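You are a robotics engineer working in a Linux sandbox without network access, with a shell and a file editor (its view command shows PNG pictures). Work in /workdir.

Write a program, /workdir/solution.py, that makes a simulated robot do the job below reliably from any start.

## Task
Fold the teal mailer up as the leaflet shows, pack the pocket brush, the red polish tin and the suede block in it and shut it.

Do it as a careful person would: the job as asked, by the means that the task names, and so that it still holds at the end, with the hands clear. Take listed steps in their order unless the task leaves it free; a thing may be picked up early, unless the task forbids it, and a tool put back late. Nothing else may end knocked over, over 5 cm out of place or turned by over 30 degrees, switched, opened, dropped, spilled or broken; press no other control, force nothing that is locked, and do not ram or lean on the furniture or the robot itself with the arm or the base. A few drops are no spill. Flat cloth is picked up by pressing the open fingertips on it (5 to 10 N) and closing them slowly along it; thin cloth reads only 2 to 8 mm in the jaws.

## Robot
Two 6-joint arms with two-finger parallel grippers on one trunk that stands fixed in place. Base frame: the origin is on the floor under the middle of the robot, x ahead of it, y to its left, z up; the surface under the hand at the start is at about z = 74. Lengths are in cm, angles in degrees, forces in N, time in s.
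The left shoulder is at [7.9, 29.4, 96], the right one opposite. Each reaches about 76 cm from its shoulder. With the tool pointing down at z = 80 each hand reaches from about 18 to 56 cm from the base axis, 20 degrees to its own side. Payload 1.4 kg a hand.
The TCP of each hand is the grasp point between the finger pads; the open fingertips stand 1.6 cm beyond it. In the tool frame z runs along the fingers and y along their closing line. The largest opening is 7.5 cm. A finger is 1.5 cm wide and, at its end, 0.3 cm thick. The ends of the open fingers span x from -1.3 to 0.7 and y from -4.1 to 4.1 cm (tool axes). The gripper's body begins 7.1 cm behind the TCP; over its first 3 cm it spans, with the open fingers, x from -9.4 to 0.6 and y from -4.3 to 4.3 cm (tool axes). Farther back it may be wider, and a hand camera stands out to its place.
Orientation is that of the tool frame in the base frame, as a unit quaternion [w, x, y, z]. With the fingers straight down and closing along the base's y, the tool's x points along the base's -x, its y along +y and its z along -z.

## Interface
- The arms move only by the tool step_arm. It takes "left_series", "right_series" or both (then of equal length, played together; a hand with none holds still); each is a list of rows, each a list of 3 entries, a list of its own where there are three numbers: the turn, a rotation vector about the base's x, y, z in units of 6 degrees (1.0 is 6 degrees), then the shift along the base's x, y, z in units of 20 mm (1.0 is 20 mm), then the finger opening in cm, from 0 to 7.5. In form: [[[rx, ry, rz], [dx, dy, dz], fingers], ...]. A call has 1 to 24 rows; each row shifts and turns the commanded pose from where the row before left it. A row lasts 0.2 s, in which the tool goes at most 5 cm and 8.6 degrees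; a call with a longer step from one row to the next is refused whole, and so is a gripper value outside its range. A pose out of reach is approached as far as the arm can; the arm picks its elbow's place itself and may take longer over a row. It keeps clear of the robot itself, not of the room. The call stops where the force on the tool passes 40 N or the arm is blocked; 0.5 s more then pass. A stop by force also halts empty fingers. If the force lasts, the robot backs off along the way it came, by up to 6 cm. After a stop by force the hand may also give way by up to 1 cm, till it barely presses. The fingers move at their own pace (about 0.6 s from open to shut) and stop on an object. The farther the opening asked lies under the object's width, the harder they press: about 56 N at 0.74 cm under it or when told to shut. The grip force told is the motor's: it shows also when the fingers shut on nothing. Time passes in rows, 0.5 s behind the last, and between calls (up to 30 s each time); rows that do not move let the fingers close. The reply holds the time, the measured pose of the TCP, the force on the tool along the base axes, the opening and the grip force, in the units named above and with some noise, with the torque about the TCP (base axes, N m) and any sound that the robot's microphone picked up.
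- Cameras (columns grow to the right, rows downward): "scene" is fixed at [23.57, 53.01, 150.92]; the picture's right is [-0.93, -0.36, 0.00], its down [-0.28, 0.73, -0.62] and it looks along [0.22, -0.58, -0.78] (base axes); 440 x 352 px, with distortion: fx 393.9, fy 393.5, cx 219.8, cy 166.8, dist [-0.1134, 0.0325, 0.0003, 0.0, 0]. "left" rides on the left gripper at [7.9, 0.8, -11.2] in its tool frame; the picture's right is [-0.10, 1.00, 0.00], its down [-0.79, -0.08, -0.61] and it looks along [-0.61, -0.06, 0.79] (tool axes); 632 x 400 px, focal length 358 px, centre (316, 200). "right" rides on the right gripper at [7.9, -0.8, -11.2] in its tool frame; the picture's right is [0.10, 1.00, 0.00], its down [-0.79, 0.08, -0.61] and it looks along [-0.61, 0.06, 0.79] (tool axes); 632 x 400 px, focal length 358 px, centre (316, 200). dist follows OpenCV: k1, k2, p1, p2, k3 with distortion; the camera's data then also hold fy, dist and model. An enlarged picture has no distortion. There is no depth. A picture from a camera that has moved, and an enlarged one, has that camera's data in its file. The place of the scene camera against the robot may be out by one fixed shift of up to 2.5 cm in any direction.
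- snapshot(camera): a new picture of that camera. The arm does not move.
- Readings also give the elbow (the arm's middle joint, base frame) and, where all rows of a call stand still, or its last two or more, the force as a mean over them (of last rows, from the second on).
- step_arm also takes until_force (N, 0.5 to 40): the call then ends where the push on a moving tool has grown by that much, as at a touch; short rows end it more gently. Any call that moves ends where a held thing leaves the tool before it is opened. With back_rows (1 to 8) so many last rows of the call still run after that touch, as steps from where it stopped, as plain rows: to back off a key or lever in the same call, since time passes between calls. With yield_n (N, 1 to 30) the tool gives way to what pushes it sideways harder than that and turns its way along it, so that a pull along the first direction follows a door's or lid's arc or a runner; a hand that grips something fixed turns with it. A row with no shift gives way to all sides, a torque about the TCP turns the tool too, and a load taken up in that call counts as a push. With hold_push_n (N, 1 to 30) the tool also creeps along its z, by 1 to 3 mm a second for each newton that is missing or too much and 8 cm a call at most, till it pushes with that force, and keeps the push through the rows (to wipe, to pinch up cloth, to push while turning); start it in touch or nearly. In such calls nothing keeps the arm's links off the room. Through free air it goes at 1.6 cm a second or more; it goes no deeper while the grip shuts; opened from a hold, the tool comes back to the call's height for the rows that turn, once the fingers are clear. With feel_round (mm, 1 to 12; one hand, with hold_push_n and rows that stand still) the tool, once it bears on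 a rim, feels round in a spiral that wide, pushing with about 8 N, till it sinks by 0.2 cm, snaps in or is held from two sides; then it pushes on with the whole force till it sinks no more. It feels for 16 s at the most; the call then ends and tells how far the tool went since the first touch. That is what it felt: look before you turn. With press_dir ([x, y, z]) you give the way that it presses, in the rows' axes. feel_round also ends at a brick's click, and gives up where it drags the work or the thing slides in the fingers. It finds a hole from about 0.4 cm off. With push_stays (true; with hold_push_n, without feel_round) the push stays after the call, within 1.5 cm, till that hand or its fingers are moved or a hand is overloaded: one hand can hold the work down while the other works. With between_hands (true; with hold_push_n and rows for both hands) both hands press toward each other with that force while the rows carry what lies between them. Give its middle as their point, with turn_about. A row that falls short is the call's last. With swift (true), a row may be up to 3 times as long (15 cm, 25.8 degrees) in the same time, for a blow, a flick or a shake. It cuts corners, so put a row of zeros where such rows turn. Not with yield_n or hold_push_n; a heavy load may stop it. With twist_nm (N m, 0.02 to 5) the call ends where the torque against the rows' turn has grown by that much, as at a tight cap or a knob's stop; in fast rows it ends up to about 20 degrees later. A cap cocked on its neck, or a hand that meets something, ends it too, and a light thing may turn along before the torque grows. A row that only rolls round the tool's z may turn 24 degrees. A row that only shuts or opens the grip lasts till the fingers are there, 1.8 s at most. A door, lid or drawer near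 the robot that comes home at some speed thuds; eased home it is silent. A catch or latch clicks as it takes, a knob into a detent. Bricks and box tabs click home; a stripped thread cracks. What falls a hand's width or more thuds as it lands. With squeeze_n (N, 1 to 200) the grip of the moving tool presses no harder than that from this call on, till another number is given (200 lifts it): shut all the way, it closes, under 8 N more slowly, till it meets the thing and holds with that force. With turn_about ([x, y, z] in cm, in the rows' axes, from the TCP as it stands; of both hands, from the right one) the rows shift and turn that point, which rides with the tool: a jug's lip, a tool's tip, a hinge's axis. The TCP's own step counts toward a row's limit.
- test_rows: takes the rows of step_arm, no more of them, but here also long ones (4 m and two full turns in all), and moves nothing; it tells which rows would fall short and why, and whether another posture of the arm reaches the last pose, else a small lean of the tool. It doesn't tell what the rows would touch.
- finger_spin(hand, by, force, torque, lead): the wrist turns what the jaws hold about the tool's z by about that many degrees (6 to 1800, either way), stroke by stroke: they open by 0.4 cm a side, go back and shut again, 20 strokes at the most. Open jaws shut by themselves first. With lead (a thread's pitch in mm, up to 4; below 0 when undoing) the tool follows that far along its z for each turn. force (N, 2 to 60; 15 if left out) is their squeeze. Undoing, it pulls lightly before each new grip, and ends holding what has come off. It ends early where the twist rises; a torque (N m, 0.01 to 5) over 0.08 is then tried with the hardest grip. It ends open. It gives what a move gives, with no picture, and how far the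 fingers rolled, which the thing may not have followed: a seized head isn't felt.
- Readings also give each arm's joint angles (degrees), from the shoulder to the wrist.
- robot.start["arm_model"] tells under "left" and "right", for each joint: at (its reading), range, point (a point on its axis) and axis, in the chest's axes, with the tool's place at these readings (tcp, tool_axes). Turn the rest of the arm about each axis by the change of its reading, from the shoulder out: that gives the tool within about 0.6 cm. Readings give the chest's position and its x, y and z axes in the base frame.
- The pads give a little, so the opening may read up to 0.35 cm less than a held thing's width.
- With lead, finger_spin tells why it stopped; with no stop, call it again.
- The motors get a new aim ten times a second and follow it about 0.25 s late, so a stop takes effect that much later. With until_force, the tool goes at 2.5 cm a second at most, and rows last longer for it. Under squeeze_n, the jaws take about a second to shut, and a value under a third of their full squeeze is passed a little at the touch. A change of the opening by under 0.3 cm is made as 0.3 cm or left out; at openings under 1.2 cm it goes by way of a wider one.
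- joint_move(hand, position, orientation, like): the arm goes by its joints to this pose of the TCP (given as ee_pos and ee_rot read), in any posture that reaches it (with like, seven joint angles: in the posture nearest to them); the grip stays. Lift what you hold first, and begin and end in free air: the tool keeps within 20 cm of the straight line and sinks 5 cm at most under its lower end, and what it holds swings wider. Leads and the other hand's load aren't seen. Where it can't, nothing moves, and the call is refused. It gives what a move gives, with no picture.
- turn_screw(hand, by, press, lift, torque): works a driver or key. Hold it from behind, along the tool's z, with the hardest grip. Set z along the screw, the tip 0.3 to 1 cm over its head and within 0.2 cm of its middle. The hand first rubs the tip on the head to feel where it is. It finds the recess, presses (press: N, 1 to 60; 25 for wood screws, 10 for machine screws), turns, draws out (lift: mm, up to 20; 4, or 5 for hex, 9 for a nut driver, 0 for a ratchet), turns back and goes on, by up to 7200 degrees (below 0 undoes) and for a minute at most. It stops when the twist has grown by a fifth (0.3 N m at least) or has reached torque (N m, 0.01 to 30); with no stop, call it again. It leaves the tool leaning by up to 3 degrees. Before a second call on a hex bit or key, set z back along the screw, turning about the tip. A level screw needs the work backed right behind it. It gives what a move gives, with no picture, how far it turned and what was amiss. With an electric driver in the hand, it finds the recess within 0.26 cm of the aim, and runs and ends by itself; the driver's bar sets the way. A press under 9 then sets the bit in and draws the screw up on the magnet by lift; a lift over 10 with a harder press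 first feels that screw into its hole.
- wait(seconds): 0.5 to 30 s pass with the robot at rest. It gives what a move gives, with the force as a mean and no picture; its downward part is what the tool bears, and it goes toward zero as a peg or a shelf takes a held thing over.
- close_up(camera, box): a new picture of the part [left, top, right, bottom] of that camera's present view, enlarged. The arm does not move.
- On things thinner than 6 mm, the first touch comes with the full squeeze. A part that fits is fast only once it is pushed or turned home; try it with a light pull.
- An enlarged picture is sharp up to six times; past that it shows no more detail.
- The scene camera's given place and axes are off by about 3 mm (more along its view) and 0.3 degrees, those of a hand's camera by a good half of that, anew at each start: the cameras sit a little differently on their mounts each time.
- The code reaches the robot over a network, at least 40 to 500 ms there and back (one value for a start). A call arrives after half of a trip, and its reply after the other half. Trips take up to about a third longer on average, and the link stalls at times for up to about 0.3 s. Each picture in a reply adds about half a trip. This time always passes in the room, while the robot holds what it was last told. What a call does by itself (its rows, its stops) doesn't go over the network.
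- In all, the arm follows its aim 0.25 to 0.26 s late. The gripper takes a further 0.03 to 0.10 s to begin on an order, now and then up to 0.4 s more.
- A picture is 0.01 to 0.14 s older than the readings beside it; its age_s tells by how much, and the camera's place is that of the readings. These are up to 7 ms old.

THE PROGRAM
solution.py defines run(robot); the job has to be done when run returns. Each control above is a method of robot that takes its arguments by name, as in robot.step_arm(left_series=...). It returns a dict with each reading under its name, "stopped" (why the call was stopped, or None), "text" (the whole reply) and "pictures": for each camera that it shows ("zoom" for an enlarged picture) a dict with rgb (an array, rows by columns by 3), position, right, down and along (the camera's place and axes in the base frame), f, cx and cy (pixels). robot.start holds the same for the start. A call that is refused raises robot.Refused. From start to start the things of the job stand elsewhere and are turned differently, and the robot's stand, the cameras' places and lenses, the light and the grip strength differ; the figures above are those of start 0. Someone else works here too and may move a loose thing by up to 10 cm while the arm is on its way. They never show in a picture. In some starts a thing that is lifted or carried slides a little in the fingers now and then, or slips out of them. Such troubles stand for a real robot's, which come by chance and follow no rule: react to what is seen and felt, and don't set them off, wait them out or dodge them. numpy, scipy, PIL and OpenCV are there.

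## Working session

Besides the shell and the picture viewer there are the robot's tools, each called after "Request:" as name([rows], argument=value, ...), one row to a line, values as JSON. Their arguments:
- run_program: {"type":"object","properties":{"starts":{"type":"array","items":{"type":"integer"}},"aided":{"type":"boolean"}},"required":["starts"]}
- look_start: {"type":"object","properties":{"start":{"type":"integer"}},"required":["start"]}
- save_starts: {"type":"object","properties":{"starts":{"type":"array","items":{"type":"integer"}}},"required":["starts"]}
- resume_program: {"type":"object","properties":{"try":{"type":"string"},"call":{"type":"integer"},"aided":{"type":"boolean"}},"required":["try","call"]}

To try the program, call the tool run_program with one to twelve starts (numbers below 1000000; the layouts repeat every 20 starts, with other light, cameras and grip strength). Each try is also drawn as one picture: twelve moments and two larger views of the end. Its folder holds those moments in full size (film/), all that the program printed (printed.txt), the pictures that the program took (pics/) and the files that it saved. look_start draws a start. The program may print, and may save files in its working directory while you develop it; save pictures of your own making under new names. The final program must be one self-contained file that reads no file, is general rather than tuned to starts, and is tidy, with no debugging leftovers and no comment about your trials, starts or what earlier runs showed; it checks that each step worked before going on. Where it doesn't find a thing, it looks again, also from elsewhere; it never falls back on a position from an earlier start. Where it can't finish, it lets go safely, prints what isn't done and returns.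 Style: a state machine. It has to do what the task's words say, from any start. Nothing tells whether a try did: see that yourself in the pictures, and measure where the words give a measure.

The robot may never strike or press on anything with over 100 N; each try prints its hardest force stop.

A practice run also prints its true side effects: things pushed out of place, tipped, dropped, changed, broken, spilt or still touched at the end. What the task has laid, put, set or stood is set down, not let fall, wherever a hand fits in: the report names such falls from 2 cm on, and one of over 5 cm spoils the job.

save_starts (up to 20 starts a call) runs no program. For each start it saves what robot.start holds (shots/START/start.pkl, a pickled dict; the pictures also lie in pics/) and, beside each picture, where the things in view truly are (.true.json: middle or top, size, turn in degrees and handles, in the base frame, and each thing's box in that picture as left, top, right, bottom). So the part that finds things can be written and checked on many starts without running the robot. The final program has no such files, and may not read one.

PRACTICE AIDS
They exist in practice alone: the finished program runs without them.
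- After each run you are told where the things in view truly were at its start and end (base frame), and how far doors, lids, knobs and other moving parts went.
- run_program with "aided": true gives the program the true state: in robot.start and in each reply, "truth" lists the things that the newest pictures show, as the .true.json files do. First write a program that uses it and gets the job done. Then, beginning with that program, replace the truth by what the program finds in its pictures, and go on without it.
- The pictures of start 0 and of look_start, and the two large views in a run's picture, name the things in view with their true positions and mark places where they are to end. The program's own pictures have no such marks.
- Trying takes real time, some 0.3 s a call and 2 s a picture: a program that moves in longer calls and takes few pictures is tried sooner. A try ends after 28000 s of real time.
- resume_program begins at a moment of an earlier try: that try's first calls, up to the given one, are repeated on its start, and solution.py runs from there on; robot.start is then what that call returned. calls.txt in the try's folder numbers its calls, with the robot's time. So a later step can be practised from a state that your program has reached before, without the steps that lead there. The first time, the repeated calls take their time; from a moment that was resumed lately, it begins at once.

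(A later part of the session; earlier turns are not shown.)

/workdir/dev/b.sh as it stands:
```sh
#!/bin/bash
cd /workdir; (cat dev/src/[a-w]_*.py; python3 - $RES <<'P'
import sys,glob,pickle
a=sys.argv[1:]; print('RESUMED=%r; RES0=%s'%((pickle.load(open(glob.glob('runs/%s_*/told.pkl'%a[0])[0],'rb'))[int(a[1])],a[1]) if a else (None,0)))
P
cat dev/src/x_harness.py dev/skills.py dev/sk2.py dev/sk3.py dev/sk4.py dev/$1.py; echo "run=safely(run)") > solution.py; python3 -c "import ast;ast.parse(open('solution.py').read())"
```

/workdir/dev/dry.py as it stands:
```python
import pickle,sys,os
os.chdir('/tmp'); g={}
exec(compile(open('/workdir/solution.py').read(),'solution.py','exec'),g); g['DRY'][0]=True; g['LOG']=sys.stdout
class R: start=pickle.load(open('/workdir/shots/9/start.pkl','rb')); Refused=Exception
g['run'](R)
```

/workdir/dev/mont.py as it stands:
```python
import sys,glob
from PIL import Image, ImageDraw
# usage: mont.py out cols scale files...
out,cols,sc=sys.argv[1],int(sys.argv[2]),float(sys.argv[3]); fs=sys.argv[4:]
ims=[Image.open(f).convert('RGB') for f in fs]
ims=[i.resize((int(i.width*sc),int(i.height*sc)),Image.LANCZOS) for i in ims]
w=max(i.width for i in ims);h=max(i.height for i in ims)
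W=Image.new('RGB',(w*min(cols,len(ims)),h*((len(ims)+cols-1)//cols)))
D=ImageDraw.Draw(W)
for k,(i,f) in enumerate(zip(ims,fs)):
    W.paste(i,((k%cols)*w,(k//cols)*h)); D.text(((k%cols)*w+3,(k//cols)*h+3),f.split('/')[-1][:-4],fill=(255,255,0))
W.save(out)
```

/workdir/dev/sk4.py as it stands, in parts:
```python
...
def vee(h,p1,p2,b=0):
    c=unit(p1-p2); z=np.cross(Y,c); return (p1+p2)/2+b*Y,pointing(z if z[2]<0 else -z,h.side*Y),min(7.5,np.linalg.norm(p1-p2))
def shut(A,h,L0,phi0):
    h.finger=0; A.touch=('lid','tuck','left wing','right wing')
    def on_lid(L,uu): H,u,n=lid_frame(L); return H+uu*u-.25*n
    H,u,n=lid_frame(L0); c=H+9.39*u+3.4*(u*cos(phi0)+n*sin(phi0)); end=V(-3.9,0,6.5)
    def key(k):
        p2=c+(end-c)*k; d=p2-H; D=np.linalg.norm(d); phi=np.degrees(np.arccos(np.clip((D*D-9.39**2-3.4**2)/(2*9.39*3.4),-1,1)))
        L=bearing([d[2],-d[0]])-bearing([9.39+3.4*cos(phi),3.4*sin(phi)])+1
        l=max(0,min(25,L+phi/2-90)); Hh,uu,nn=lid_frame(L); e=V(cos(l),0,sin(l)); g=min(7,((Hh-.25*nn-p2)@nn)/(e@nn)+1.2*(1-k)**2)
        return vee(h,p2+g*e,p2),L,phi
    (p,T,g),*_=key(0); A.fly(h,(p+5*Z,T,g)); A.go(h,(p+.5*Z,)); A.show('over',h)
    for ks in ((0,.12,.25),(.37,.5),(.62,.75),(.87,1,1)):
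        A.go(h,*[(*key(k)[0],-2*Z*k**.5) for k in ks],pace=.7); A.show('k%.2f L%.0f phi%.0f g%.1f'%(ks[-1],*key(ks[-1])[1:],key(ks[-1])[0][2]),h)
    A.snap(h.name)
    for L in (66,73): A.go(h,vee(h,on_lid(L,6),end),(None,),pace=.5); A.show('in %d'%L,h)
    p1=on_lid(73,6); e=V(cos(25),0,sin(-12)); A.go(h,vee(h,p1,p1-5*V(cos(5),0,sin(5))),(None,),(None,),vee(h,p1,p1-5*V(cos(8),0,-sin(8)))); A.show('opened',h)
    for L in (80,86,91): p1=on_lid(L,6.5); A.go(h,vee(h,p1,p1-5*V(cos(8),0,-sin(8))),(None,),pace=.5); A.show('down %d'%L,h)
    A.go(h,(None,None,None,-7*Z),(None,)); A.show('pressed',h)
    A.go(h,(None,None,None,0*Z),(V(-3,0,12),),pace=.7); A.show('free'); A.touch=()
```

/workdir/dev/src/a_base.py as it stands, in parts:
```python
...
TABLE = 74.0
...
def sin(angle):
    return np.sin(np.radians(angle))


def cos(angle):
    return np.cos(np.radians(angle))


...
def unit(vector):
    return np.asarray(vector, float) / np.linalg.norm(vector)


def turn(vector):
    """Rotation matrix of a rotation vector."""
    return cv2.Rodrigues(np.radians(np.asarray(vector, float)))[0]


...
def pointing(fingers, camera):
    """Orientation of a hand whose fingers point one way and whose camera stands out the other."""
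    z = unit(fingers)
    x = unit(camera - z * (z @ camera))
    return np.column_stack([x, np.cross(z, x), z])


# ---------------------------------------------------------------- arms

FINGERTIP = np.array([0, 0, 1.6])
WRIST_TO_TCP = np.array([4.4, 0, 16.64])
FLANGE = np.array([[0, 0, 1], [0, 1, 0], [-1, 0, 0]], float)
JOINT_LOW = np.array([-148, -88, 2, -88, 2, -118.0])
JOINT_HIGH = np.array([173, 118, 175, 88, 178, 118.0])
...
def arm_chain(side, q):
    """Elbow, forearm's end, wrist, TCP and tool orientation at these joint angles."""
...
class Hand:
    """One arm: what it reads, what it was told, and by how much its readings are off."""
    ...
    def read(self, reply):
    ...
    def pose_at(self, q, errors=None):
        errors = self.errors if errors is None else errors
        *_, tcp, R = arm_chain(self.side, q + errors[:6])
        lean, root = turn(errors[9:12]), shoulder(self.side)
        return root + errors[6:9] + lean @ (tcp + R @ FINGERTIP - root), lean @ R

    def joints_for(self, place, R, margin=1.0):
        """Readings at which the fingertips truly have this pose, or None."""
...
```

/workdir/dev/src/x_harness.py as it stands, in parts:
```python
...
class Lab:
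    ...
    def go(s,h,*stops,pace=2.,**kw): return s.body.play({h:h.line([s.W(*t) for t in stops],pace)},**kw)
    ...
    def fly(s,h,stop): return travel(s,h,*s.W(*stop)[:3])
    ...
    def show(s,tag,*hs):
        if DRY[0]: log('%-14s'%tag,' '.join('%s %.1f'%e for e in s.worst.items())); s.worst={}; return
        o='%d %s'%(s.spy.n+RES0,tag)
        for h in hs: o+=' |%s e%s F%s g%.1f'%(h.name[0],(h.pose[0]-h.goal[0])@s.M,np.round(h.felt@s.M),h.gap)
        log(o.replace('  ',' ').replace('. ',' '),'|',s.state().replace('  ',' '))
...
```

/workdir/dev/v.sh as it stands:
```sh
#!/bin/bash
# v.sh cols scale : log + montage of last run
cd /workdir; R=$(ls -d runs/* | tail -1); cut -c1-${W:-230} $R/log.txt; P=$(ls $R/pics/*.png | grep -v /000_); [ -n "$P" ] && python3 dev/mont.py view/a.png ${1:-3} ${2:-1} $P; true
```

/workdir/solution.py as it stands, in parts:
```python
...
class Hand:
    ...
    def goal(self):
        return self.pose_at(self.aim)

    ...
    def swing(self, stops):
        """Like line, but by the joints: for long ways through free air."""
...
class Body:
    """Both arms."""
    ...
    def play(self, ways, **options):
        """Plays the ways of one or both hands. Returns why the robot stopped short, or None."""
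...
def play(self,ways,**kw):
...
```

```bash
cd /workdir && python3 - <<'E'
s=open('dev/sk4.py').read()
s=s.replace("return (p1+p2)/2+b*Y,pointing(z if z[2]<0 else -z,h.side*Y),min(7.5","return (p1+p2)/2+b*Y,pointing((z if z[2]<0 else -z)*cos(20)-h.side*Y*sin(20),h.side*Y),min(7.5")
s=s.replace("l=max(0,min(25,","l=max(10,min(25,")
s=s.replace("A.fly(h,(p+5*Z,T,g)); A.go(h,(p+.5*Z,)); A.show('over',h)","A.fly(h,(p+3*Z,T,g)); A.go(h,(p+.5*Z,)); A.show('over',h)")
open('dev/sk4.py','w').write(s)
E
dev/b.sh x15;  python3 dev/dry.py | cut -c1-120 | tail -16; RES="063 212" dev/b.sh x15
```

```text
open           hands 37.3 stand 20.1 table 7.2 card -0.5 joint 15.1 lead -0.0
free           hands 39.1 stand 20.7 table 7.8 card 0.4 joint 19.1 lead -0.0
over           hands 21.4 stand 15.9 table 11.0 card 6.9 joint 14.9 lead -0.0
k0.25 L27 phi88 g4.5 hands 21.5 stand 21.6 table 19.8 card 7.5 joint 33.7 lead -0.5
k0.50 L37 phi102 g4.3 hands 21.6 stand 20.7 table 17.9 card 5.5 joint 39.8 lead -0.7
k0.75 L49 phi109 g4.3 hands 21.9 stand 19.1 table 15.8 card 3.5 joint 44.4 lead -0.9
k1.00 L62 phi108 g4.3 hands 22.1 stand 15.8 table 13.2 card 1.6 joint 58.0 lead -1.3
in 66          hands 22.1 stand 15.8 table 13.2 card 1.6 joint 71.0 lead -1.3
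in 73          hands 22.2 stand 16.6 table 13.4 card 1.6 joint 59.7 lead -1.2
opened         hands 22.4 stand 18.0 table 14.2 card 1.8 joint 24.9 lead -1.0
down 80        hands 22.5 stand 19.2 table 14.4 card 2.9 joint 26.3 lead -0.7
down 86        hands 22.6 stand 19.1 table 13.7 card 2.4 joint 28.4 lead -0.7
down 91        hands 22.8 stand 19.0 table 13.2 card 2.1 joint 29.6 lead -0.7
pressed        hands 22.9 stand 19.0 table 13.2 card 2.1 joint 30.2 lead -2.6
free           hands 21.6 stand 19.0 table 13.2 card 2.1 joint 15.9 lead -1.7
end            hands 23.7 stand 15.9 table 21.1 card -0.0 joint 6.0 lead -0.0
```

Request:
resume_program(try="063_start9", call=212, aided=true)

```text
start 9: the program ran to its end; ended at 513 s after 28 calls; force stops 0; side effects: none; picture: runs/064_start9/film.png
truly, at the start (base frame, cm): teal mailer middle [41.1, -4.5, 74.1], turned -112.0 degrees; pocket brush middle [53.4, 19.4, 75.0], turned -10.0 degrees; teal mailer inside top [41.5, -4.6, 74.2], turned -112.0 degrees; red polish tin middle [65.1, -39.6, 74.9], turned 12.0 degrees; suede block middle [43.8, -28.6, 74.9], turned 52.0 degrees; teal mailer front wall middle [34.3, -1.7, 74.1], turned to 0.0 degrees (shut 90.0, open 0.0); teal mailer right inner wall middle [34.9, -19.5, 74.1], turned to -0.0 degrees (shut 90.0, open 0.0); teal mailer left front ear middle [38.2, 7.5, 74.1], turned to -0.0 degrees (shut 90.0, open 0.0); teal mailer right wall top middle [36.0, -17.0, 74.1], turned to -0.0 degrees (shut 90.0, open 0.0); teal mailer right outer wall middle [37.0, -14.4, 74.1], turned to -0.0 degrees (shut 90.0, open 0.0); teal mailer right front ear middle [30.6, -10.9, 74.1], turned to -0.0 degrees (shut 90.0, open 0.0); teal mailer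 right back ear middle [44.1, -16.4, 74.1], turned to 0.0 degrees (shut 90.0, open 0.0); teal mailer left outer wall middle [45.2, 5.4, 74.1], turned to -0.0 degrees (shut 90.0, open 0.0); teal mailer left wall top middle [46.3, 8.0, 74.1], turned to -0.0 degrees (shut 90.0, open 0.0); teal mailer right lid wing middle [51.4, -18.6, 74.1], turned to 0.0 degrees (shut 90.0, open 0.0); teal mailer left inner wall middle [47.3, 10.6, 74.1], turned to -0.0 degrees (shut 90.0, open 0.0)
truly, at the end (base frame, cm): teal mailer middle [44.0, -1.1, 74.1], turned -93.0 degrees; red polish tin middle [65.1, -39.6, 74.9], turned 12.0 degrees; suede block middle [43.7, -28.5, 74.9], turned 51.0 degrees; teal mailer right wall top middle [43.6, -8.9, 79.3], turned to 97.0 degrees (shut 90.0, open 0.0); teal mailer right outer wall middle [43.6, -9.1, 76.7], turned to 89.5 degrees (shut 90.0, open 0.0); teal mailer right inner wall middle [43.6, -8.6, 76.7], turned to 82.1 degrees (shut 90.0, open 0.0); teal mailer right lid wing middle [43.6, -7.9, 77.2], turned to 103.2 degrees (shut 90.0, open 0.0); teal mailer lid middle [44.0, -1.0, 79.1], turned to 91.1 degrees (shut 90.0, open 0.0); teal mailer front wall middle [39.1, -0.8, 76.7], turned to 89.1 degrees (shut 90.0, open 0.0); teal mailer tuck flap middle [39.3, -0.8, 76.6], turned to 88.4 degrees (shut 90.0, open 0.0); teal mailer back wall middle [48.8, -1.3, 76.7], turned to 91.3 degrees (shut 90.0, open 0.0)
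truly, parts that move: teal mailer front wall turns from 90 (shut) to 0 (open) degrees: 0 at the start, 0 to 89.8 on the way, 89.1 at the end; teal mailer right inner wall turns from 90 (shut) to 0 (open) degrees: -0 at the start, -0 to 82.1 on the way, 82.1 at the end; teal mailer left front ear turns from 90 (shut) to 0 (open) degrees: -0 at the start, -0 to 89.4 on the way, 89.4 at the end; teal mailer right wall top turns from 90 (shut) to 0 (open) degrees: -0 at the start, -0 to 97.2 on the way, 97 at the end; teal mailer right outer wall turns from 90 (shut) to 0 (open) degrees: -0 at the start, -0 to 89.5 on the way, 89.5 at the end; teal mailer right front ear turns from 90 (shut) to 0 (open) degrees: -0 at the start, -0 to 89.4 on the way, 89.4 at the end; teal mailer right back ear turns from 90 (shut) to 0 (open) degrees: 0 at the start, 0 to 89.4 on the way, 89.4 at the end; teal mailer left outer wall turns from 90 (shut) to 0 (open) degrees: -0 at the start, -0 to 89.5 on the way, 89.5 at the end
```

```bash
cd /workdir && dev/v.sh 2 0.8
```

```text
215 nod 12 |r e[-0.6 0.2 -0.7] F[-1 -3 -5.] g0.6 | M [-0.3 -0.2 0.1] y-2 t0 BW=90 FW=90 LLW=88 LWT=91 L=8 RBE=89 RFE=89 RIW=82 RLW=172 ROW=90 RWT=97 TF=66
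216 nod 20 |r e[-0.5 0.3 -0.6] F[-2 -2 -5.] g0.6 | M [-0.4 -0.2 0.1] y-3 t0 L=12
217 nod 30 |r e[-0.1 0.3 -0.1] F[-1 -1 -2.] g0.6 | M [-0.5 -0.3 0.1] y-3 t0 L=16
218 nod 45 |r e[0.2 0.2 0.4] F[-1 -1 -3.] g0.6 | M [-0.7 -0.4 0.1] y-3 t0 L=24
219 back |r e[-0.2 0.2 -0.3] F[-2 -3 1.] g0.6 | M [-0.4 -0.2 0.1] y-3 t0 L=10
220 open |r e[-0.1 0.2 -0.1] F[ 0 -0 0.] g6.2 | M [-0.1 0.8 0.1] y-2 t0 RLW=104
221 free | M [-0.1 0.8 0.1] y-2 t0 
224 over |l e[-0.2 -0.2 -0.1] F[-0 -0 1.] g4.5 | M [0. 0. 0.1] y0 t0 LBE=89 LIW=88 LOW=90 TF=69
225 k0.25 L18 phi93 g4.3 |l e[-0.1 -0 -0.1] F[ 0 0 -1.] g4.2 | M [0.2 0.1 0.1] y-1 t0 L=18 TF=101
226 k0.50 L30 phi109 g4.0 |l e[-0 -0.1 0.1] F[ 0 -0 -2.] g4.0 | M [0.2 0.1 0.1] y-1 t0 LFE=89 L=24 TF=115
227 k0.75 L46 phi114 g4.0 |l e[-0.1 -0.1 0.5] F[ 1 -1 -4.] g4.0 | M [0.3 0.1 0.1] y-1 t0 L=40
228 k1.00 L62 phi108 g4.3 |l e[-0.4 -0 -0.1] F[ 0 0 -1.] g4.3 | M [0.3 0.1 0.1] y-1 t0 L=63 TF=106
230 in 66 |l e[-0.3 0.1 -0.3] F[-0 0 -2.] g3.8 | M [0.3 0.1 0.1] y0 t0 L=67
231 in 73 |l e[-0.3 0.1 -0.4] F[-0 0 -2.] g3.3 | M [0.5 0. 0.1] y-1 t0 L=76 TF=101
232 opened |l e[-0.2 0.3 -0.6] F[-0 -0 0.] g5.0 | M [0.2 0.2 0.1] y0 t0 
233 down 80 |l e[ 0.3 0 -0.6] F[-0 -1 -3.] g5.0 | M [0.2 0.2 0.1] y0 t0 L=84 TF=95
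234 down 86 |l e[ 0.3 0.1 -0.5] F[-1 -1 -4.] g5.0 | M [0.1 0.2 0.1] y0 t0 L=89 TF=91
235 down 91 |l e[ 0.3 0.1 -0.2] F[-1 -1 -5.] g5.0 | M [0.1 0.2 0.1] y0 t0 L=91 TF=88
236 pressed |l e[ 0.3 0.2 -0.3] F[ -1 -1 -10.] g5.0 | M [0.1 0.2 0.1] y0 t0 
237 free | M [0.1 0.1 0.1] y0 t0 
240 end | M [0.1 0.1 0.1] y0 t0 
```

View /workdir/runs/064_start9/film.png

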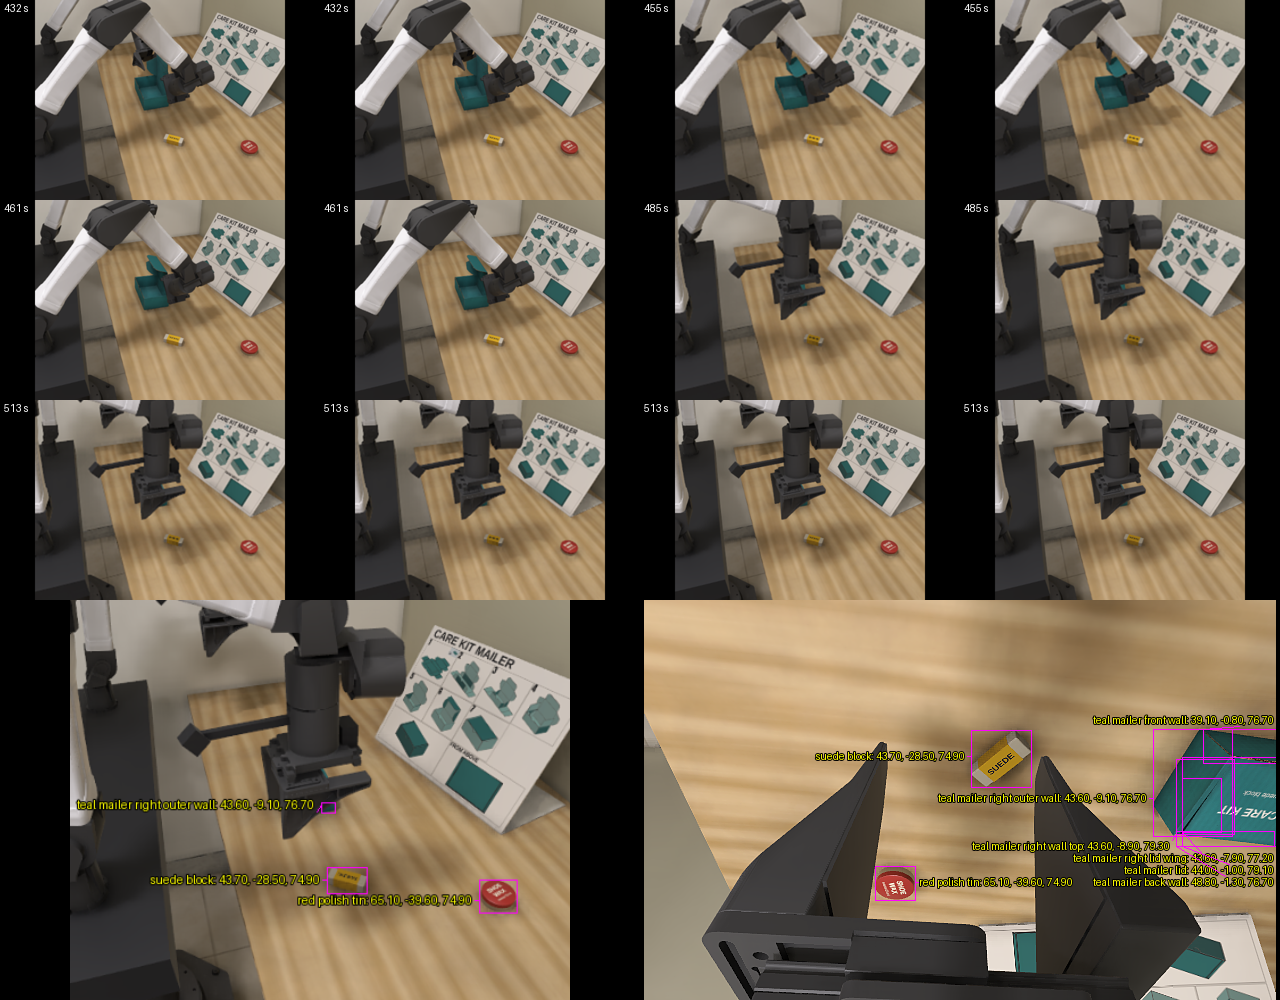

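```bash
cd /workdir && cat dev/cal1.py dev/cal4.py dev/tips.py; cat start0/pics/000_left.json; echo; cat start0/pics/000_scene.json
```

```text
import sys,pickle
exec(open('dev/k.py').read()); exec(open('dev/model.py').read())
from scipy.ndimage import map_coordinates
np.set_printoptions(precision=2,suppress=True,linewidth=150)
def fitcam(c,o,yaw,dbg=None):
    """true camera pose from flat blank at (o,yaw)"""
    rgb=cv2.GaussianBlur(c['rgb'].astype(np.float32),(0,0),.7); r,g,b=rgb.transpose(2,0,1)
    teal=(g-r)/(g+r+12); lin=g-r; wood=(r-b)/(r+b+12)
    M=rz(yaw); P=(EDGE_PLACE+[0,0,CARD])@M.T+[*o,TABLE]; O=EDGE_OUT@M.T
    # outline only
    polys=[np.array(v[3],np.float32) for v in PANELS.values()]
    keep=np.array([all(cv2.pointPolygonTest(pl,tuple((p+.3*n)[:2].astype(float)),False)<0 for pl in polys) for p,n in zip(EDGE_PLACE,EDGE_OUT)])
    P,O=P[keep],O[keep]; Tn=np.cross([0,0,1],O)
    C0=np.c_[c['right'],c['down'],c['along']]; p0=c['position']; piv=p0+C0@[0,-1.5,15]
    def cam(x): R=turn(x[3:]); return piv+R@(p0-piv)+x[:3],R@C0
    def pr(x,P):
        p,C=cam(x); d=(P-p)@C; return d[:,:2]/np.maximum(d[:,2:],1e-3)*c['f']+[c['cx']-.5,c['cy']-.5]
    x=np.zeros(6); H,W=teal.shape
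    for L,sc in ((40,12),(30,6),(20,3),(10,1.5),(5,.7),(4,.5),(3,.4)):
        u=pr(x,P); t=pr(x,P+.05*Tn)-u; n=np.c_[t[:,1],-t[:,0]]; n/=np.linalg.norm(n,axis=1,keepdims=True)+1e-9
        n*=np.sign(((pr(x,P+.05*O)-u)*n).sum(1))[:,None]
        S=np.arange(-L-4,L+4.1,.5); X=u[:,None]+S[None,:,None]*n[:,None]
        sm=lambda im: map_coordinates(im,[X[...,1],X[...,0]],order=1,cval=np.nan)
        T,Li,Wd=sm(teal),sm(lin),sm(wood)
        gr=Li[:,7:-9]-Li[:,9:-7]; ok=(T[:,2:-14]>.13)&(Wd[:,16:]>.12)&(T[:,14:-2]<.08)
        sc_=np.where(ok,gr,-1)/(1+(S[8:-8]/L)**2); k=np.nan_to_num(sc_,nan=-1).argmax(1); i=np.arange(len(k)); good=(sc_[i,k]>1)&(k>0)&(k<gr.shape[1]-1)
        k=np.clip(k,1,gr.shape[1]-2); a,b_,d=gr[i,k-1],gr[i,k],gr[i,k+1]
        off=S[8:-8][k]+.5*np.clip(.5*(a-d)/(a-2*b_+d-1e-9),-1,1); good&=np.isfinite(off)
        Pg,ng,tg=P[good],n[good],(u+off[:,None]*n)[good]
        if good.sum()<20: return None
        for it in range(6):
            f=lambda x:((pr(x,Pg)-tg)*ng).sum(1)
            e=f(x); J=np.array([(f(x+1e-3*v)-e)/1e-3 for v in np.eye(6)]).T
            w=1/(1+(e/sc)**2)/sc**2/4; Pm=np.diag(1/np.array([1,1,1,4,4,4.])**2)
            Hs=J.T@(J*w[:,None])+Pm
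            x=x-np.linalg.solve(Hs,J.T@(w*e)+Pm@x)
    if dbg is not None:
        im=c['rgb'].copy()
        for q in pr(x,P): cv2.circle(im,tuple(np.int32(np.clip(q,-999,999)+.5)),1,(255,0,0),-1)
        for q in tg: cv2.circle(im,tuple(np.int32(q+.5)),1,(255,255,0),-1)
        dbg.append(im)
    return x,cam(x),Hs,(np.abs(e)<1).sum(),np.median(np.abs(e))
if __name__=='__main__':
  out={}
  for s in (0,9,14):
    T,D=pickle.load(open(f'runs/012_start{s}/cal.pkl','rb'))
    m=T['teal mailer']; d=np.array(T['teal mailer left inner wall']['handles'][0])-T['teal mailer right inner wall']['handles'][0]; yaw=np.degrees(np.arctan2(-d[0],d[1]))
    dbg=[]; out[s]=[]
    for h,c,r,p in D:
        if p is None: continue
        f=fitcam(p,m['centre'][:2],yaw,dbg)
        if f is None: print('none'); continue
        q=ik(h,r[h+'_ee_pos'],quat(r[h+'_ee_rot']))
        if s==0 and len(out[s])%3==0: print(s,h[0],q.round(0),f[0],f[3],round(f[4],2),np.sqrt(np.diag(np.linalg.inv(f[2]))))
        out[s].append((h,q,ik(h,*c),{k:v for k,v in p.items() if k!='rgb'},f))
    if s==0: cv2.imwrite('view/a.png',cv2.resize(np.vstack([np.hstack(dbg[i:i+3]) for i in (0,30)]),None,fx=.8,fy=.8)[...,::-1])
  pickle.dump(out,open('dev/calfit.pkl','wb'))
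import sys,pickle
src=open('dev/cal2.py').read().split("if __name__")[0]; exec(src)
src=open('dev/cal3.py').read().rsplit("if __name__",1)[0].split('\n',2)[2]; exec(src)
TIPS={(0,'left'):[225.12,162.5,412.64,146.75],(9,'left'):[221.31,160.5,415.34,144.5],(14,'left'):[223.77,160.5,413.66,145.25],(0,'right'):[218.02,135.5,416.96,152.5],(9,'right'):[221.25,141.,417.07,157.75],(14,'right'):[221.71,142.75,416.34,160.25]}
S={(s,h):data(s,h) for s in D for h in SIDE}
names=S[0,'left'][0]; w=1/np.array([.1,.1,.1,.2,.2,.2])
for (s,h),t in TIPS.items():
    _,q,_,c,_=[e for e in D[s] if e[0]==h][0]; p,R=fk(h,q); C=R.T@np.c_[c['right'],c['down'],c['along']]; cp=R.T@(c['position']-p)
    def f(x):
        d=(np.array([[.55,-3.93,1.6],[.55,3.93,1.6]])-cp-x)@C
        return (d[:,:2]/d[:,2:]*c['f']+[316,200]).ravel()-t
    r=least_squares(f,np.zeros(3)); TIPS[s,h]=r.x; print(s,h,r.x,r.fun)
own=['off%d'%j for j in range(6)]+'btx bty btz brx bry brz mtx mty mtz mrx mry mrz'.split()
sig=np.array([1,1,1,3,3,3,1,.3,.3,.5,.5,.5,.03,.03,.03,.15,.15,.15])
def fit(shared,own=own,sig=sig,show=False):
    so=[names.index(n) for n in own]; ss=[names.index(n) for n in shared]; n=len(so); N=n*6+len(ss); A=[];b=[]
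    for i,(k,(_,X,Y)) in enumerate(S.items()):
        M=np.zeros((len(X)*6,N)); Xw=(X*w[:,None]).reshape(len(M),-1); M[:,i*n:i*n+n]=Xw[:,so]; M[:,6*n:]=Xw[:,ss]; A.append(M); b.append((Y*w).ravel())
    for i,k in enumerate(S):
        M=np.zeros((n,N)); M[:,i*n:i*n+n]=np.diag(1/sig); m=np.zeros(n); m[12:15]=TIPS[k]; A.append(M); b.append(m/sig)
    M=np.zeros((len(ss),N)); M[:,6*n:]=np.eye(len(ss))*.1; A.append(M); b.append(np.zeros(len(ss)))
    x=np.linalg.lstsq(np.vstack(A),np.concatenate(b),rcond=None)[0]; e=np.vstack(A)@x-np.concatenate(b)
    if show:
        for i,k in enumerate(S): print(k,x[i*n:i*n+n],((A[i]@x-b[i]).reshape(-1,6)/w).std(0))
        print(shared,x[6*n:])
    return e@e
sh=[]; print(fit(sh,show=True))
for it in range(4):
    sc=sorted((fit(sh+[n]),n) for n in names if n not in sh); print([(n,round(v)) for v,n in sc[:4]]); sh.append(sc[0][1])
print(fit(['flex1','flex2','flex3','flex4'],show=True))
o=list(own); sg=sig
for it in range(4):
    sc=sorted((fit(['flex3','flex4'],o+[n],np.r_[sg,.5]),n) for n in names if n not in o); print([(n,round(v)) for v,n in sc[:4]]); o.append(sc[0][1]); sg=np.r_[sg,.5]
print(fit(['flex3','flex4'],o,sg,True))
import sys,pickle
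exec(open('dev/cal2.py').read().split("if __name__")[0])
np.set_printoptions(precision=2,suppress=True,linewidth=170)
def tip(green,u,v):
    x0,y0=int(u)-22,int(v)-22
    p=cv2.resize(green[y0:y0+48,x0:x0+44],None,fx=4,fy=4,interpolation=cv2.INTER_CUBIC)
    lo,hi=np.percentile(p[-40:],15),np.median(p[:40])
    if hi<1.5*lo+10: return [np.nan]*2
    n,lab=cv2.connectedComponents((p<(lo+hi)/2).astype(np.uint8)); k=np.bincount(lab[-1],minlength=2)[1:].argmax()+1
    ys,xs=np.nonzero(lab==k); top=np.sort(ys)[12]
    if top<4: return [np.nan]*2
    return x0+(xs[ys<top+24].mean()+.5)/4,y0+top/4
G={'left':[(226,162),(413,147)],'right':[(219,147),(406,162)]}
for h in SIDE:
  A=[]
  for s in range(20):
    c=pickle.load(open(f'shots/{s}/start.pkl','rb'))['pictures'][h]
    A.append(np.ravel([tip(c['rgb'][...,1].astype(np.float32),*g) for g in G[h]]))
  A=np.array(A); print(h,np.nanmedian(A,0),np.nanstd(A,0),np.isnan(A).sum(0))
  for s in (0,9,14):
    T,E=pickle.load(open(f'runs/012_start{s}/cal.pkl','rb'))
    m=np.percentile(np.array([p['rgb'][...,1] for hh,c,r,p in E if p and hh==h][:6]),80,axis=0).astype(np.float32)
    print(s,np.ravel([tip(m,*g) for g in G[h]]),A[s])
  sd=SIDE[h]; al=np.array([-.610,-.060*sd,.790]); r=np.array([-.098*sd,.995,0]); d=np.cross(al,r)
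  for y in (-3.85,3.85):
    v=np.array([.6,y,1.6])-[7.9,.78*sd,-11.24]; print(316+358.4*(v@r)/(v@al),200+358.4*(v@d)/(v@al))
{"position": [26.27, 20.46, 106.38], "right": [0.1014, 0.9948, 0.0062], "down": [0.7817, -0.0836, 0.618], "along": [0.6154, -0.0578, -0.7862], "f": 358.4, "cx": 316.0, "cy": 200.0, "age_s": 0.072}
{"position": [23.57, 53.01, 150.92], "right": [-0.9335, -0.3586, 0.0], "down": [-0.2814, 0.7325, -0.6199], "along": [0.2223, -0.5787, -0.7847], "f": 393.9, "cx": 219.8, "cy": 166.8, "fy": 393.5, "dist": [-0.1134, 0.0325, 0.0003, 0.0, 0], "model": "radial", "age_s": 0.092}
```

View /workdir/view/scenes.png

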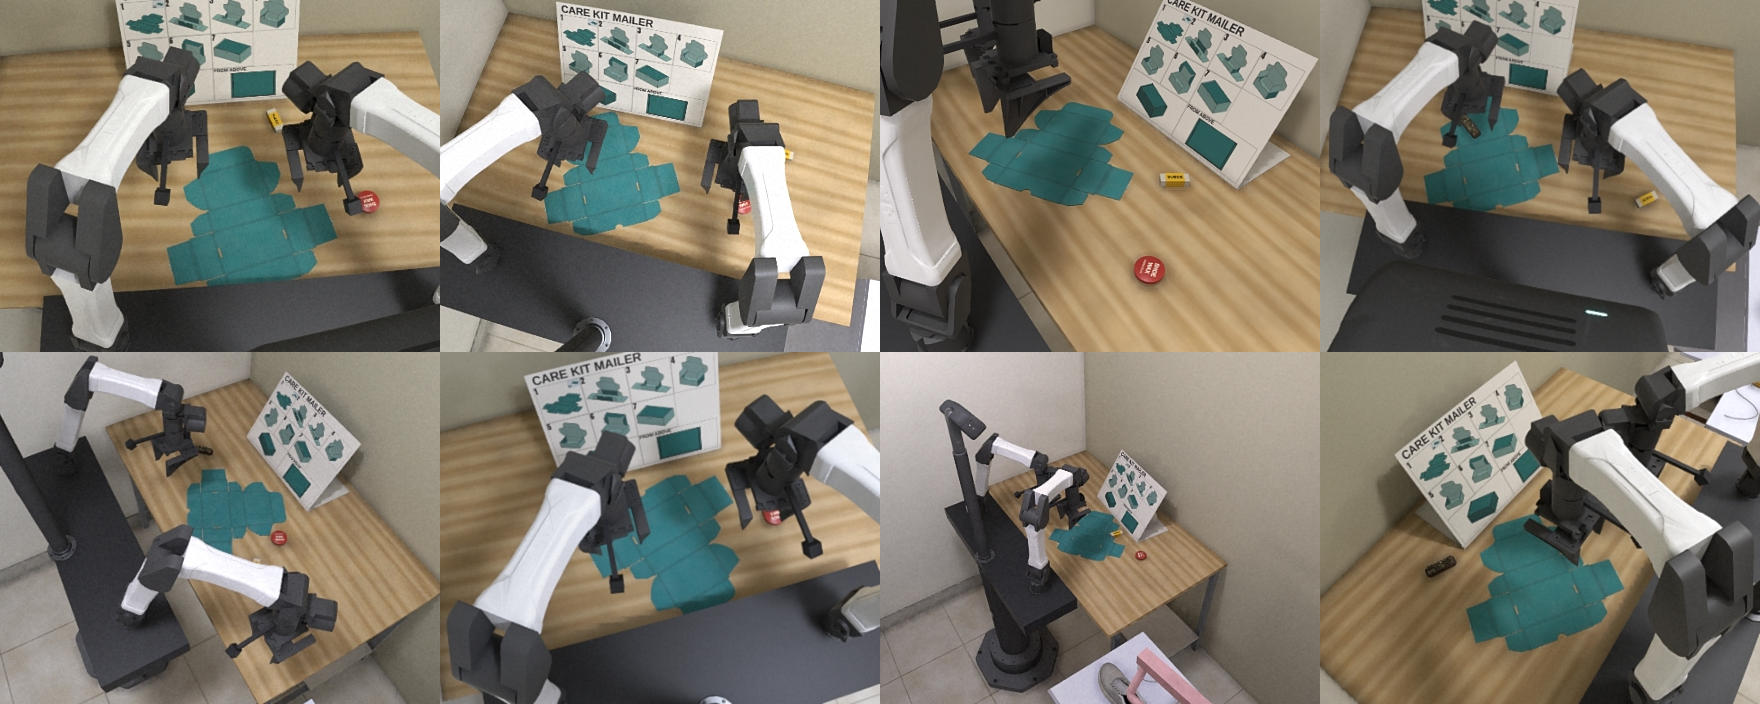

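```bash
cd /workdir && python3 - <<'P'
import json,glob,pickle,numpy as np
names=set()
for s in range(20):
    T={}
    for f in glob.glob(f'shots/{s}/pics/*.true.json'):
        d=json.load(open(f))
        for t in (d if isinstance(d,list) else d.get('things',d)): T[t['name']]=t
    names|=set(T)
    m=T['teal mailer']; st=pickle.load(open(f'shots/{s}/start.pkl','rb'))
    f=lambda n: '(%3.0f,%3.0f,%4.0f)'%(*T[n]['centre'][:2],T[n]['yaw']) if n in T else '      --      '
    print(s,'M(%.0f,%.0f,%.0f)'%(*m['centre'][:2],(m['yaw']+270)%360-180),'brush',f('pocket brush'),'tin',f('red polish tin'),'block',f('suede block'),'L',np.round(st['left_ee_pos']),'R',np.round(st['right_ee_pos']),'cam',np.round(st['pictures']['scene']['position']),st['pictures']['scene']['rgb'].shape[:2],st['pictures']['left']['f'])
print([n for n in names if 'mailer' not in n])
P
```

```text
0 M(34,4,6) brush ( 56, 25, -64) tin ( 50,-11,-119) block ( 40,-21, -17) L [34. 20. 95.] R [ 30. -15. 102.] cam [ 24.  53. 151.] (352, 440) 358.4
1 M(43,-3,-10) brush ( 63, 31, 105) tin ( 57,-35,-175) block ( 68,-20, -95) L [32. 10. 95.] R [ 35. -18.  95.] cam [ 19.  41. 162.] (352, 440) 358.4
2 M(28,1,-30) brush ( 60, 28,-168) tin ( 56,-24, 126) block ( 38,-26,-173) L [32.  9. 95.] R [ 33. -22. 100.] cam [ 11. -98. 160.] (352, 440) 358.4
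3 M(28,-7,-28) brush ( 50, 17, -76) tin ( 56,-26, -64) block ( 44,-29, 125) L [32.  8. 95.] R [ 31. -25.  95.] cam [ 24. -71. 136.] (352, 440) 358.4
4 M(47,13,-23) brush ( 65, 31, -81) tin ( 63, -4, -29) block       --       L [ 29.  17. 102.] R [ 28. -43.  99.] cam [ -2.  52. 137.] (352, 440) 358.4
5 M(46,38,40) brush ( 53, -6,  30) tin ( 41,-10, 143) block ( 39,-22, 146) L [31. 30. 95.] R [ 30. -40.  95.] cam [  1. -38. 172.] (352, 440) 358.4
6 M(34,7,-60) brush ( 40, 41,  95) tin ( 40,-30, -51) block ( 43,-21,   6) L [36. 16. 95.] R [ 31. -12.  99.] cam [  9. -65. 134.] (352, 440) 358.4
7 M(32,11,17) brush ( 59, 41,  -9) tin ( 43,-22, -23) block ( 42,-13, -69) L [33. 22. 95.] R [33. -8. 95.] cam [-37. -75. 213.] (352, 440) 358.4
8 M(38,4,27) brush ( 61, 29,  73) tin ( 56,-11,  11) block ( 63,  9,  17) L [33. 21. 98.] R [ 31. -12.  99.] cam [ 32.   1. 169.] (352, 440) 358.4
9 M(41,-4,-22) brush ( 53, 19, -10) tin ( 65,-40,  12) block ( 44,-29,  52) L [27.  5. 95.] R [ 33. -21.  98.] cam [ 22. -78. 132.] (352, 440) 358.4
10 M(45,-6,16) brush ( 51, 19, -58) tin ( 61,-32, -29) block ( 64, -4,  22) L [ 26.   8. 101.] R [ 30. -16. 100.] cam [  15. -101.  146.] (352, 440) 358.4
11 M(32,2,-16) brush ( 47, 24, 109) tin ( 51,-20,  28) block ( 47,-29,-136) L [32.  8. 95.] R [ 34. -21.  95.] cam [ 10. -31. 200.] (352, 440) 358.4
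12 M(27,2,12) brush ( 48, 37,  73) tin ( 34,-26,  99) block ( 58, -7, 106) L [36. 16. 95.] R [ 32. -10.  95.] cam [  2.  10. 170.] (352, 440) 358.4
13 M(31,7,29) brush ( 50, 29, 169) tin ( 36,-29, -56) block ( 54,-37,  -2) L [31. 13. 98.] R [ 33. -21.  95.] cam [ 14. -12. 178.] (352, 440) 358.4
14 M(40,3,31) brush ( 50, 29, -73) tin ( 39,-32,-148) block ( 58,-18,-126) L [31. 11. 95.] R [ 25. -10. 101.] cam [  8. -61. 139.] (352, 440) 358.4
15 M(29,16,23) brush ( 42, 25, -42) tin ( 40,-28,  58) block ( 28,-28,  34) L [35. 18. 95.] R [ 26.  -8. 101.] cam [  5.  -1. 175.] (352, 440) 358.4
16 M(46,-2,-25) brush ( 55, 26,-135) tin ( 59,-22, 151) block ( 46,-28, 141) L [33.  7. 95.] R [ 30. -55.  95.] cam [  7. -76. 191.] (352, 440) 358.4
17 M(39,-1,-164) brush ( 41, 29, -20) tin ( 34,-29,  92) block ( 46,-26,-125) L [32. 10. 95.] R [ 28. -18. 100.] cam [ 14.   7. 168.] (352, 440) 358.4
18 M(44,-8,35) brush ( 39, 34,-141) tin ( 60,-32,  62) block ( 59,-13,  78) L [27.  6. 95.] R [ 28. -18. 102.] cam [ -41. -140.  228.] (352, 440) 358.4
19 M(35,20,-35) brush ( 61, 28, 155) tin ( 33,-31,   1) block ( 49,-18, 114) L [ 29.  16. 101.] R [27. -5. 95.] cam [ 17.  48. 162.] (352, 440) 358.4
['red polish tin', 'pocket brush', 'suede block']
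```

```bash
cd /workdir && mkdir -p dev/old && cp -r dev/src dev/old/src && cp dev/b.sh dev/old/ && mv dev/x*.py dev/e[1-4].py dev/fric*.py dev/stiff*.py dev/base?.py dev/old/ && mv dev/src/x_harness.py dev/old/
cat > dev/src/c_room.py <<'E'

# ---------------------------------------------------------------- room between things

STAND_FRONT, STAND_TOP = 17.0, 88.0
# Balls (x, y, z, radius) in the tool frame that fill the gripper with its camera, and one finger.
GRIPPER_BALLS = np.array([(x, y, -8.5, 2.2) for x in (-7.5, -4.4, -1.3) for y in (-2.5, 0, 2.5)] + [
    (-4.4, 0, -12, 3.1), (-4.4, 0, -15.5, 3.3), (9.0, 0, -12.2, 2.4), (5, 0, -12.6, 1.6), (1, 0, -13, 1.6)])
FINGER_BALLS = np.array([(0, 0.2, 1.0, 0.5), (-0.3, 0.3, -0.2, 0.7), (-1.8, 0.3, -0.6, 0.6), (-0.5, 0.5, -1.8, 0.9),
                         (-3.0, 0.5, -2.0, 0.8), (-0.6, 0.7, -3.5, 1.1), (-4.3, 0.7, -3.5, 1.0),
                         (-0.8, 1.0, -5.3, 1.4), (-4.0, 1.0, -5.3, 1.4), (-7.3, 1.0, -5.9, 1.2)])


def hand_balls(place, R, opening):
    fingers = FINGER_BALLS + [0, opening / 2, 0, 0]
    balls = np.vstack([GRIPPER_BALLS, fingers, fingers * [1, -1, 1, 1]])
    return np.column_stack([place + (balls[:, :3] - FINGERTIP) @ R.T, balls[:, 3]])


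def arm_balls(hand, q, opening):
    q_true = q + hand.errors[:6]
    elbow, forearm, wrist, *_ = arm_chain(hand.side, q_true)
    R = turn(-hand.side * q_true[0] * Z) @ turn((q_true[1] + q_true[2] - 90) * Y)
    motor = R @ turn(q_true[3] * Y) @ Z
    links = [(*(wrist + out * motor), 3.7) for out in (0, 3.5, 6.5)]
    links += [(*((wrist + forearm) / 2 + 2 * motor), 4.0), (*elbow, 5.0)]
    links += [(*(forearm - back * R @ X), 4.0) for back in (0, 5, 10, 15, 20)]
    return np.vstack([hand_balls(*hand.pose_at(q), opening), links])


def room_between(balls, others):
    """Least distance between two sets of balls; the others may be bare points."""
    if not len(others):
        return np.inf
    distances = cdist(balls[:, :3], others[:, :3]) - balls[:, 3:]
    return (distances - others[:, 3] if others.shape[1] > 3 else distances).min()


def room_to_stand(balls):
    beyond = np.maximum(balls[:, [0, 2]] - [STAND_FRONT, STAND_TOP], 0)
    return (np.linalg.norm(beyond, axis=1) - balls[:, 3]).min()


def room_to_table(balls):
    return (balls[:, 2] - balls[:, 3]).min() - TABLE


def joint_room(q):
    """How far, in degrees, the arm is from a joint's end or from being stretched out."""
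    return min((q - JOINT_LOW).min(), (JOINT_HIGH - q).min(), q[2] - 24)
E
cat >> dev/src/a_base.py <<'E'
E
python3 - <<'E'
s=open('/workdir/dev/src/a_base.py').read()
s=s.replace('''    return np.column_stack([x, np.cross(z, x), z])
''','''    return np.column_stack([x, np.cross(z, x), z])


def leaning(along_x, along_y, camera):
    """Orientation of a hand that points down with its wrist leaning toward x and y by these angles."""
    return pointing(-np.array([sin(along_x) / cos(along_x), sin(along_y) / cos(along_y), 1]), camera)
''')
open('/workdir/dev/src/a_base.py','w').write(s)
E
cat > /tmp/k2.py <<'E'
import pickle,itertools,glob
for f in sorted(glob.glob('/workdir/dev/src/[a-c]_*.py')): exec(open(f).read())
np.set_printoptions(precision=0,suppress=True,linewidth=170)
st=pickle.load(open('/workdir/shots/9/start.pkl','rb')); h=Hand(1,st)
CAMERA=np.array([7.9,0,-11.2]); GAZE=unit([-.42,0,.91])
for tgt in ((35,0,74),(46,-5,74),(46,-30,74)):
  print(tgt)
  for cam,cn in ((-X,'robot'),(Y,'out'),(-Y,'in')):
    for la in (-25,-10,5):
      o=''
      for lb in (-45,-25,0,25,50):
        R=leaning(la,lb,cam); ray=R@GAZE; p=np.array(tgt)-33*ray-R@(CAMERA-FINGERTIP); q=h.joints_for(p,R)
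        if q is None: o+='        --        |'; continue
        B=arm_balls(h,q,7.5); o+=' el%2.0f j%2.0f s%2.0f t%2.0f |'%(np.degrees(np.arcsin(-ray[2])),joint_room(q),room_to_stand(B),room_to_table(B))
      print('  %5s %3d'%(cn,la),o)
for p,R in (((30,15,97),leaning(0,0,-X)),((43,17,100),leaning(-15,0,-X)),((34,42,96),leaning(0,0,-X)),((45,40,99),leaning(-15,0,-X)),((32,34,94),leaning(0,0,-X))): print(h.joints_for(np.array(p,float),R))
E
python3 /tmp/k2.py
```

```text
(35, 0, 74)
  robot -25         --        |        --        | el40 j43 s 4 t13 | el38 j27 s 3 t11 | el29 j10 s-0 t 6 |
  robot -10         --        |        --        | el55 j28 s 9 t16 | el49 j45 s 9 t13 | el33 j29 s 2 t 7 |
  robot   5         --        |        --        | el70 j 9 s14 t18 | el58 j38 s13 t14 | el37 j38 s 6 t 8 |
    out -25         --        |        --        | el55 j44 s 5 t14 | el38 j27 s 4 t11 | el16 j14 s 5 t 5 |
    out -10         --        |        --        | el63 j29 s11 t16 | el40 j46 s10 t12 | el15 j32 s 9 t 6 |
    out   5         --        |        --        | el65 j 9 s16 t17 | el40 j37 s15 t13 | el15 j34 s13 t 6 |
     in -25         --        |        --        |        --        |        --        | el57 j10 s 4 t11 |
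     in -10         --        |        --        |        --        |        --        | el63 j15 s 9 t13 |
     in   5         --        |        --        |        --        |        --        | el64 j17 s13 t13 |
(46, -5, 74)
  robot -25         --        |        --        | el40 j40 s 6 t13 | el38 j52 s 5 t11 | el29 j36 s 4 t 6 |
  robot -10         --        |        --        | el55 j13 s14 t16 | el49 j52 s12 t13 | el33 j42 s 9 t 7 |
  robot   5         --        |        --        |        --        | el58 j24 s20 t14 | el37 j38 s15 t 8 |
    out -25         --        |        --        | el55 j40 s14 t14 | el38 j52 s15 t11 | el16 j40 s16 t 5 |
    out -10         --        |        --        | el63 j13 s21 t16 | el40 j51 s20 t12 | el15 j41 s20 t 6 |
    out   5         --        |        --        |        --        | el40 j22 s23 t13 | el15 j38 s24 t 6 |
     in -25         --        |        --        |        --        |        --        | el57 j 6 s15 t11 |
     in -10         --        |        --        |        --        |        --        | el63 j 8 s20 t13 |
     in   5         --        |        --        |        --        |        --        | el64 j10 s24 t13 |
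(46, -30, 74)
  robot -25         --        |        --        |        --        | el38 j29 s 5 t11 | el29 j53 s 4 t 6 |
  robot -10         --        |        --        |        --        |        --        | el33 j60 s 9 t 7 |
  robot   5         --        |        --        |        --        |        --        | el37 j41 s15 t 8 |
    out -25         --        |        --        |        --        | el38 j33 s15 t11 | el16 j71 s15 t 5 |
    out -10         --        |        --        |        --        |        --        | el15 j58 s20 t 6 |
    out   5         --        |        --        |        --        |        --        | el15 j39 s18 t 6 |
     in -25         --        |        --        |        --        |        --        |        --        |
     in -10         --        |        --        |        --        |        --        |        --        |
     in   5         --        |        --        |        --        |        --        |        --        |
[28. 11. 91. 78. 90. 28.]
[20. 23. 68. 75. 95. 19.]
[-20.  16.  87.  77.  90. -20.]
[-15.  25.  67.  73.  86. -14.]
[ -7.   8. 102.  71.  90.  -7.]
```

```bash
cd /workdir && cat > dev/collect.py <<'E'
import pickle,itertools
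CAMERA=np.array([7.9,0,-11.2]); GAZE=unit([-.42,0,.91])
def run(robot):
    B=Body(robot); D=[]; T={}
    def keep(h,r,name):
        for t in r.get('truth',[]): T[t['name']]=t
        if h: h.read(r)
        D.append((h.side if h else 0,h.q.copy() if h else None,h.reading if h else None,r['pictures'][name],{k:(x.q.copy(),x.gap) for k,x in B.hands.items()}))
    H=B.hands
    for s in (1,-1): keep(H[s],robot.start,H[s].name)
    def snap(h): keep(h,robot.snapshot(camera=h.name),h.name)
    for (x,y,z),l in (((30,15,97),0),((43,17,100),-15),((45,40,99),-15),((33,42,96),0)):
        B.play({h:h.swing([(np.array([x,y*s,z],float),leaning(l,0,-X),7.5,None)]) for s,h in H.items()})
        for h in H.values(): snap(h)
    keep(None,robot.snapshot(camera='scene'),'scene')
    m=T['teal mailer']; tgt=np.r_[m['centre'][:2],74]+turn((m['yaw']+90)*Z)@[4,0,0]
    for s,h in H.items():
        o=arm_balls(H[-s],H[-s].aim,7.5)
        for la,lb,cam in ((-10,25,s*Y),(-25,0,s*Y),(0,10,s*Y),(-5,5,-X),(-25,10,-X),(-10,25,-X),(0,48,-X),(-10,55,-s*Y)):
            R=leaning(la,lb*s,cam); p=tgt-33*R@GAZE-R@(CAMERA-FINGERTIP); q=h.joints_for(p,R,5)
            if q is None: continue
            way=h.swing([(p,R,7.5,None)])
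            if min(min(room_between(b,o),room_to_stand(b),room_to_table(b),58-b[:,0].max()) for b in (arm_balls(h,w[0],7.5) for w in way))<2.5: continue
            B.play({h:way}); snap(h)
        B.play({h:h.swing([(h.goal[0]+[0,4*s,6],leaning(-5,15*s,-X),7.5,None),(np.array([33,42*s,96.]),leaning(0,0,-X),7.5,None)])}) if h.joints_for(h.goal[0]+[0,4*s,6],leaning(-5,15*s,-X)) is not None else B.play({h:h.swing([(np.array([33,42*s,96.]),leaning(0,0,-X),7.5,None)])})
    pickle.dump((T,D),open('survey.pkl','wb'))
E
cat dev/src/[a-c]_*.py dev/collect.py > solution.py; python3 -c "import ast;ast.parse(open('solution.py').read())"
```

```text
(no output)
```

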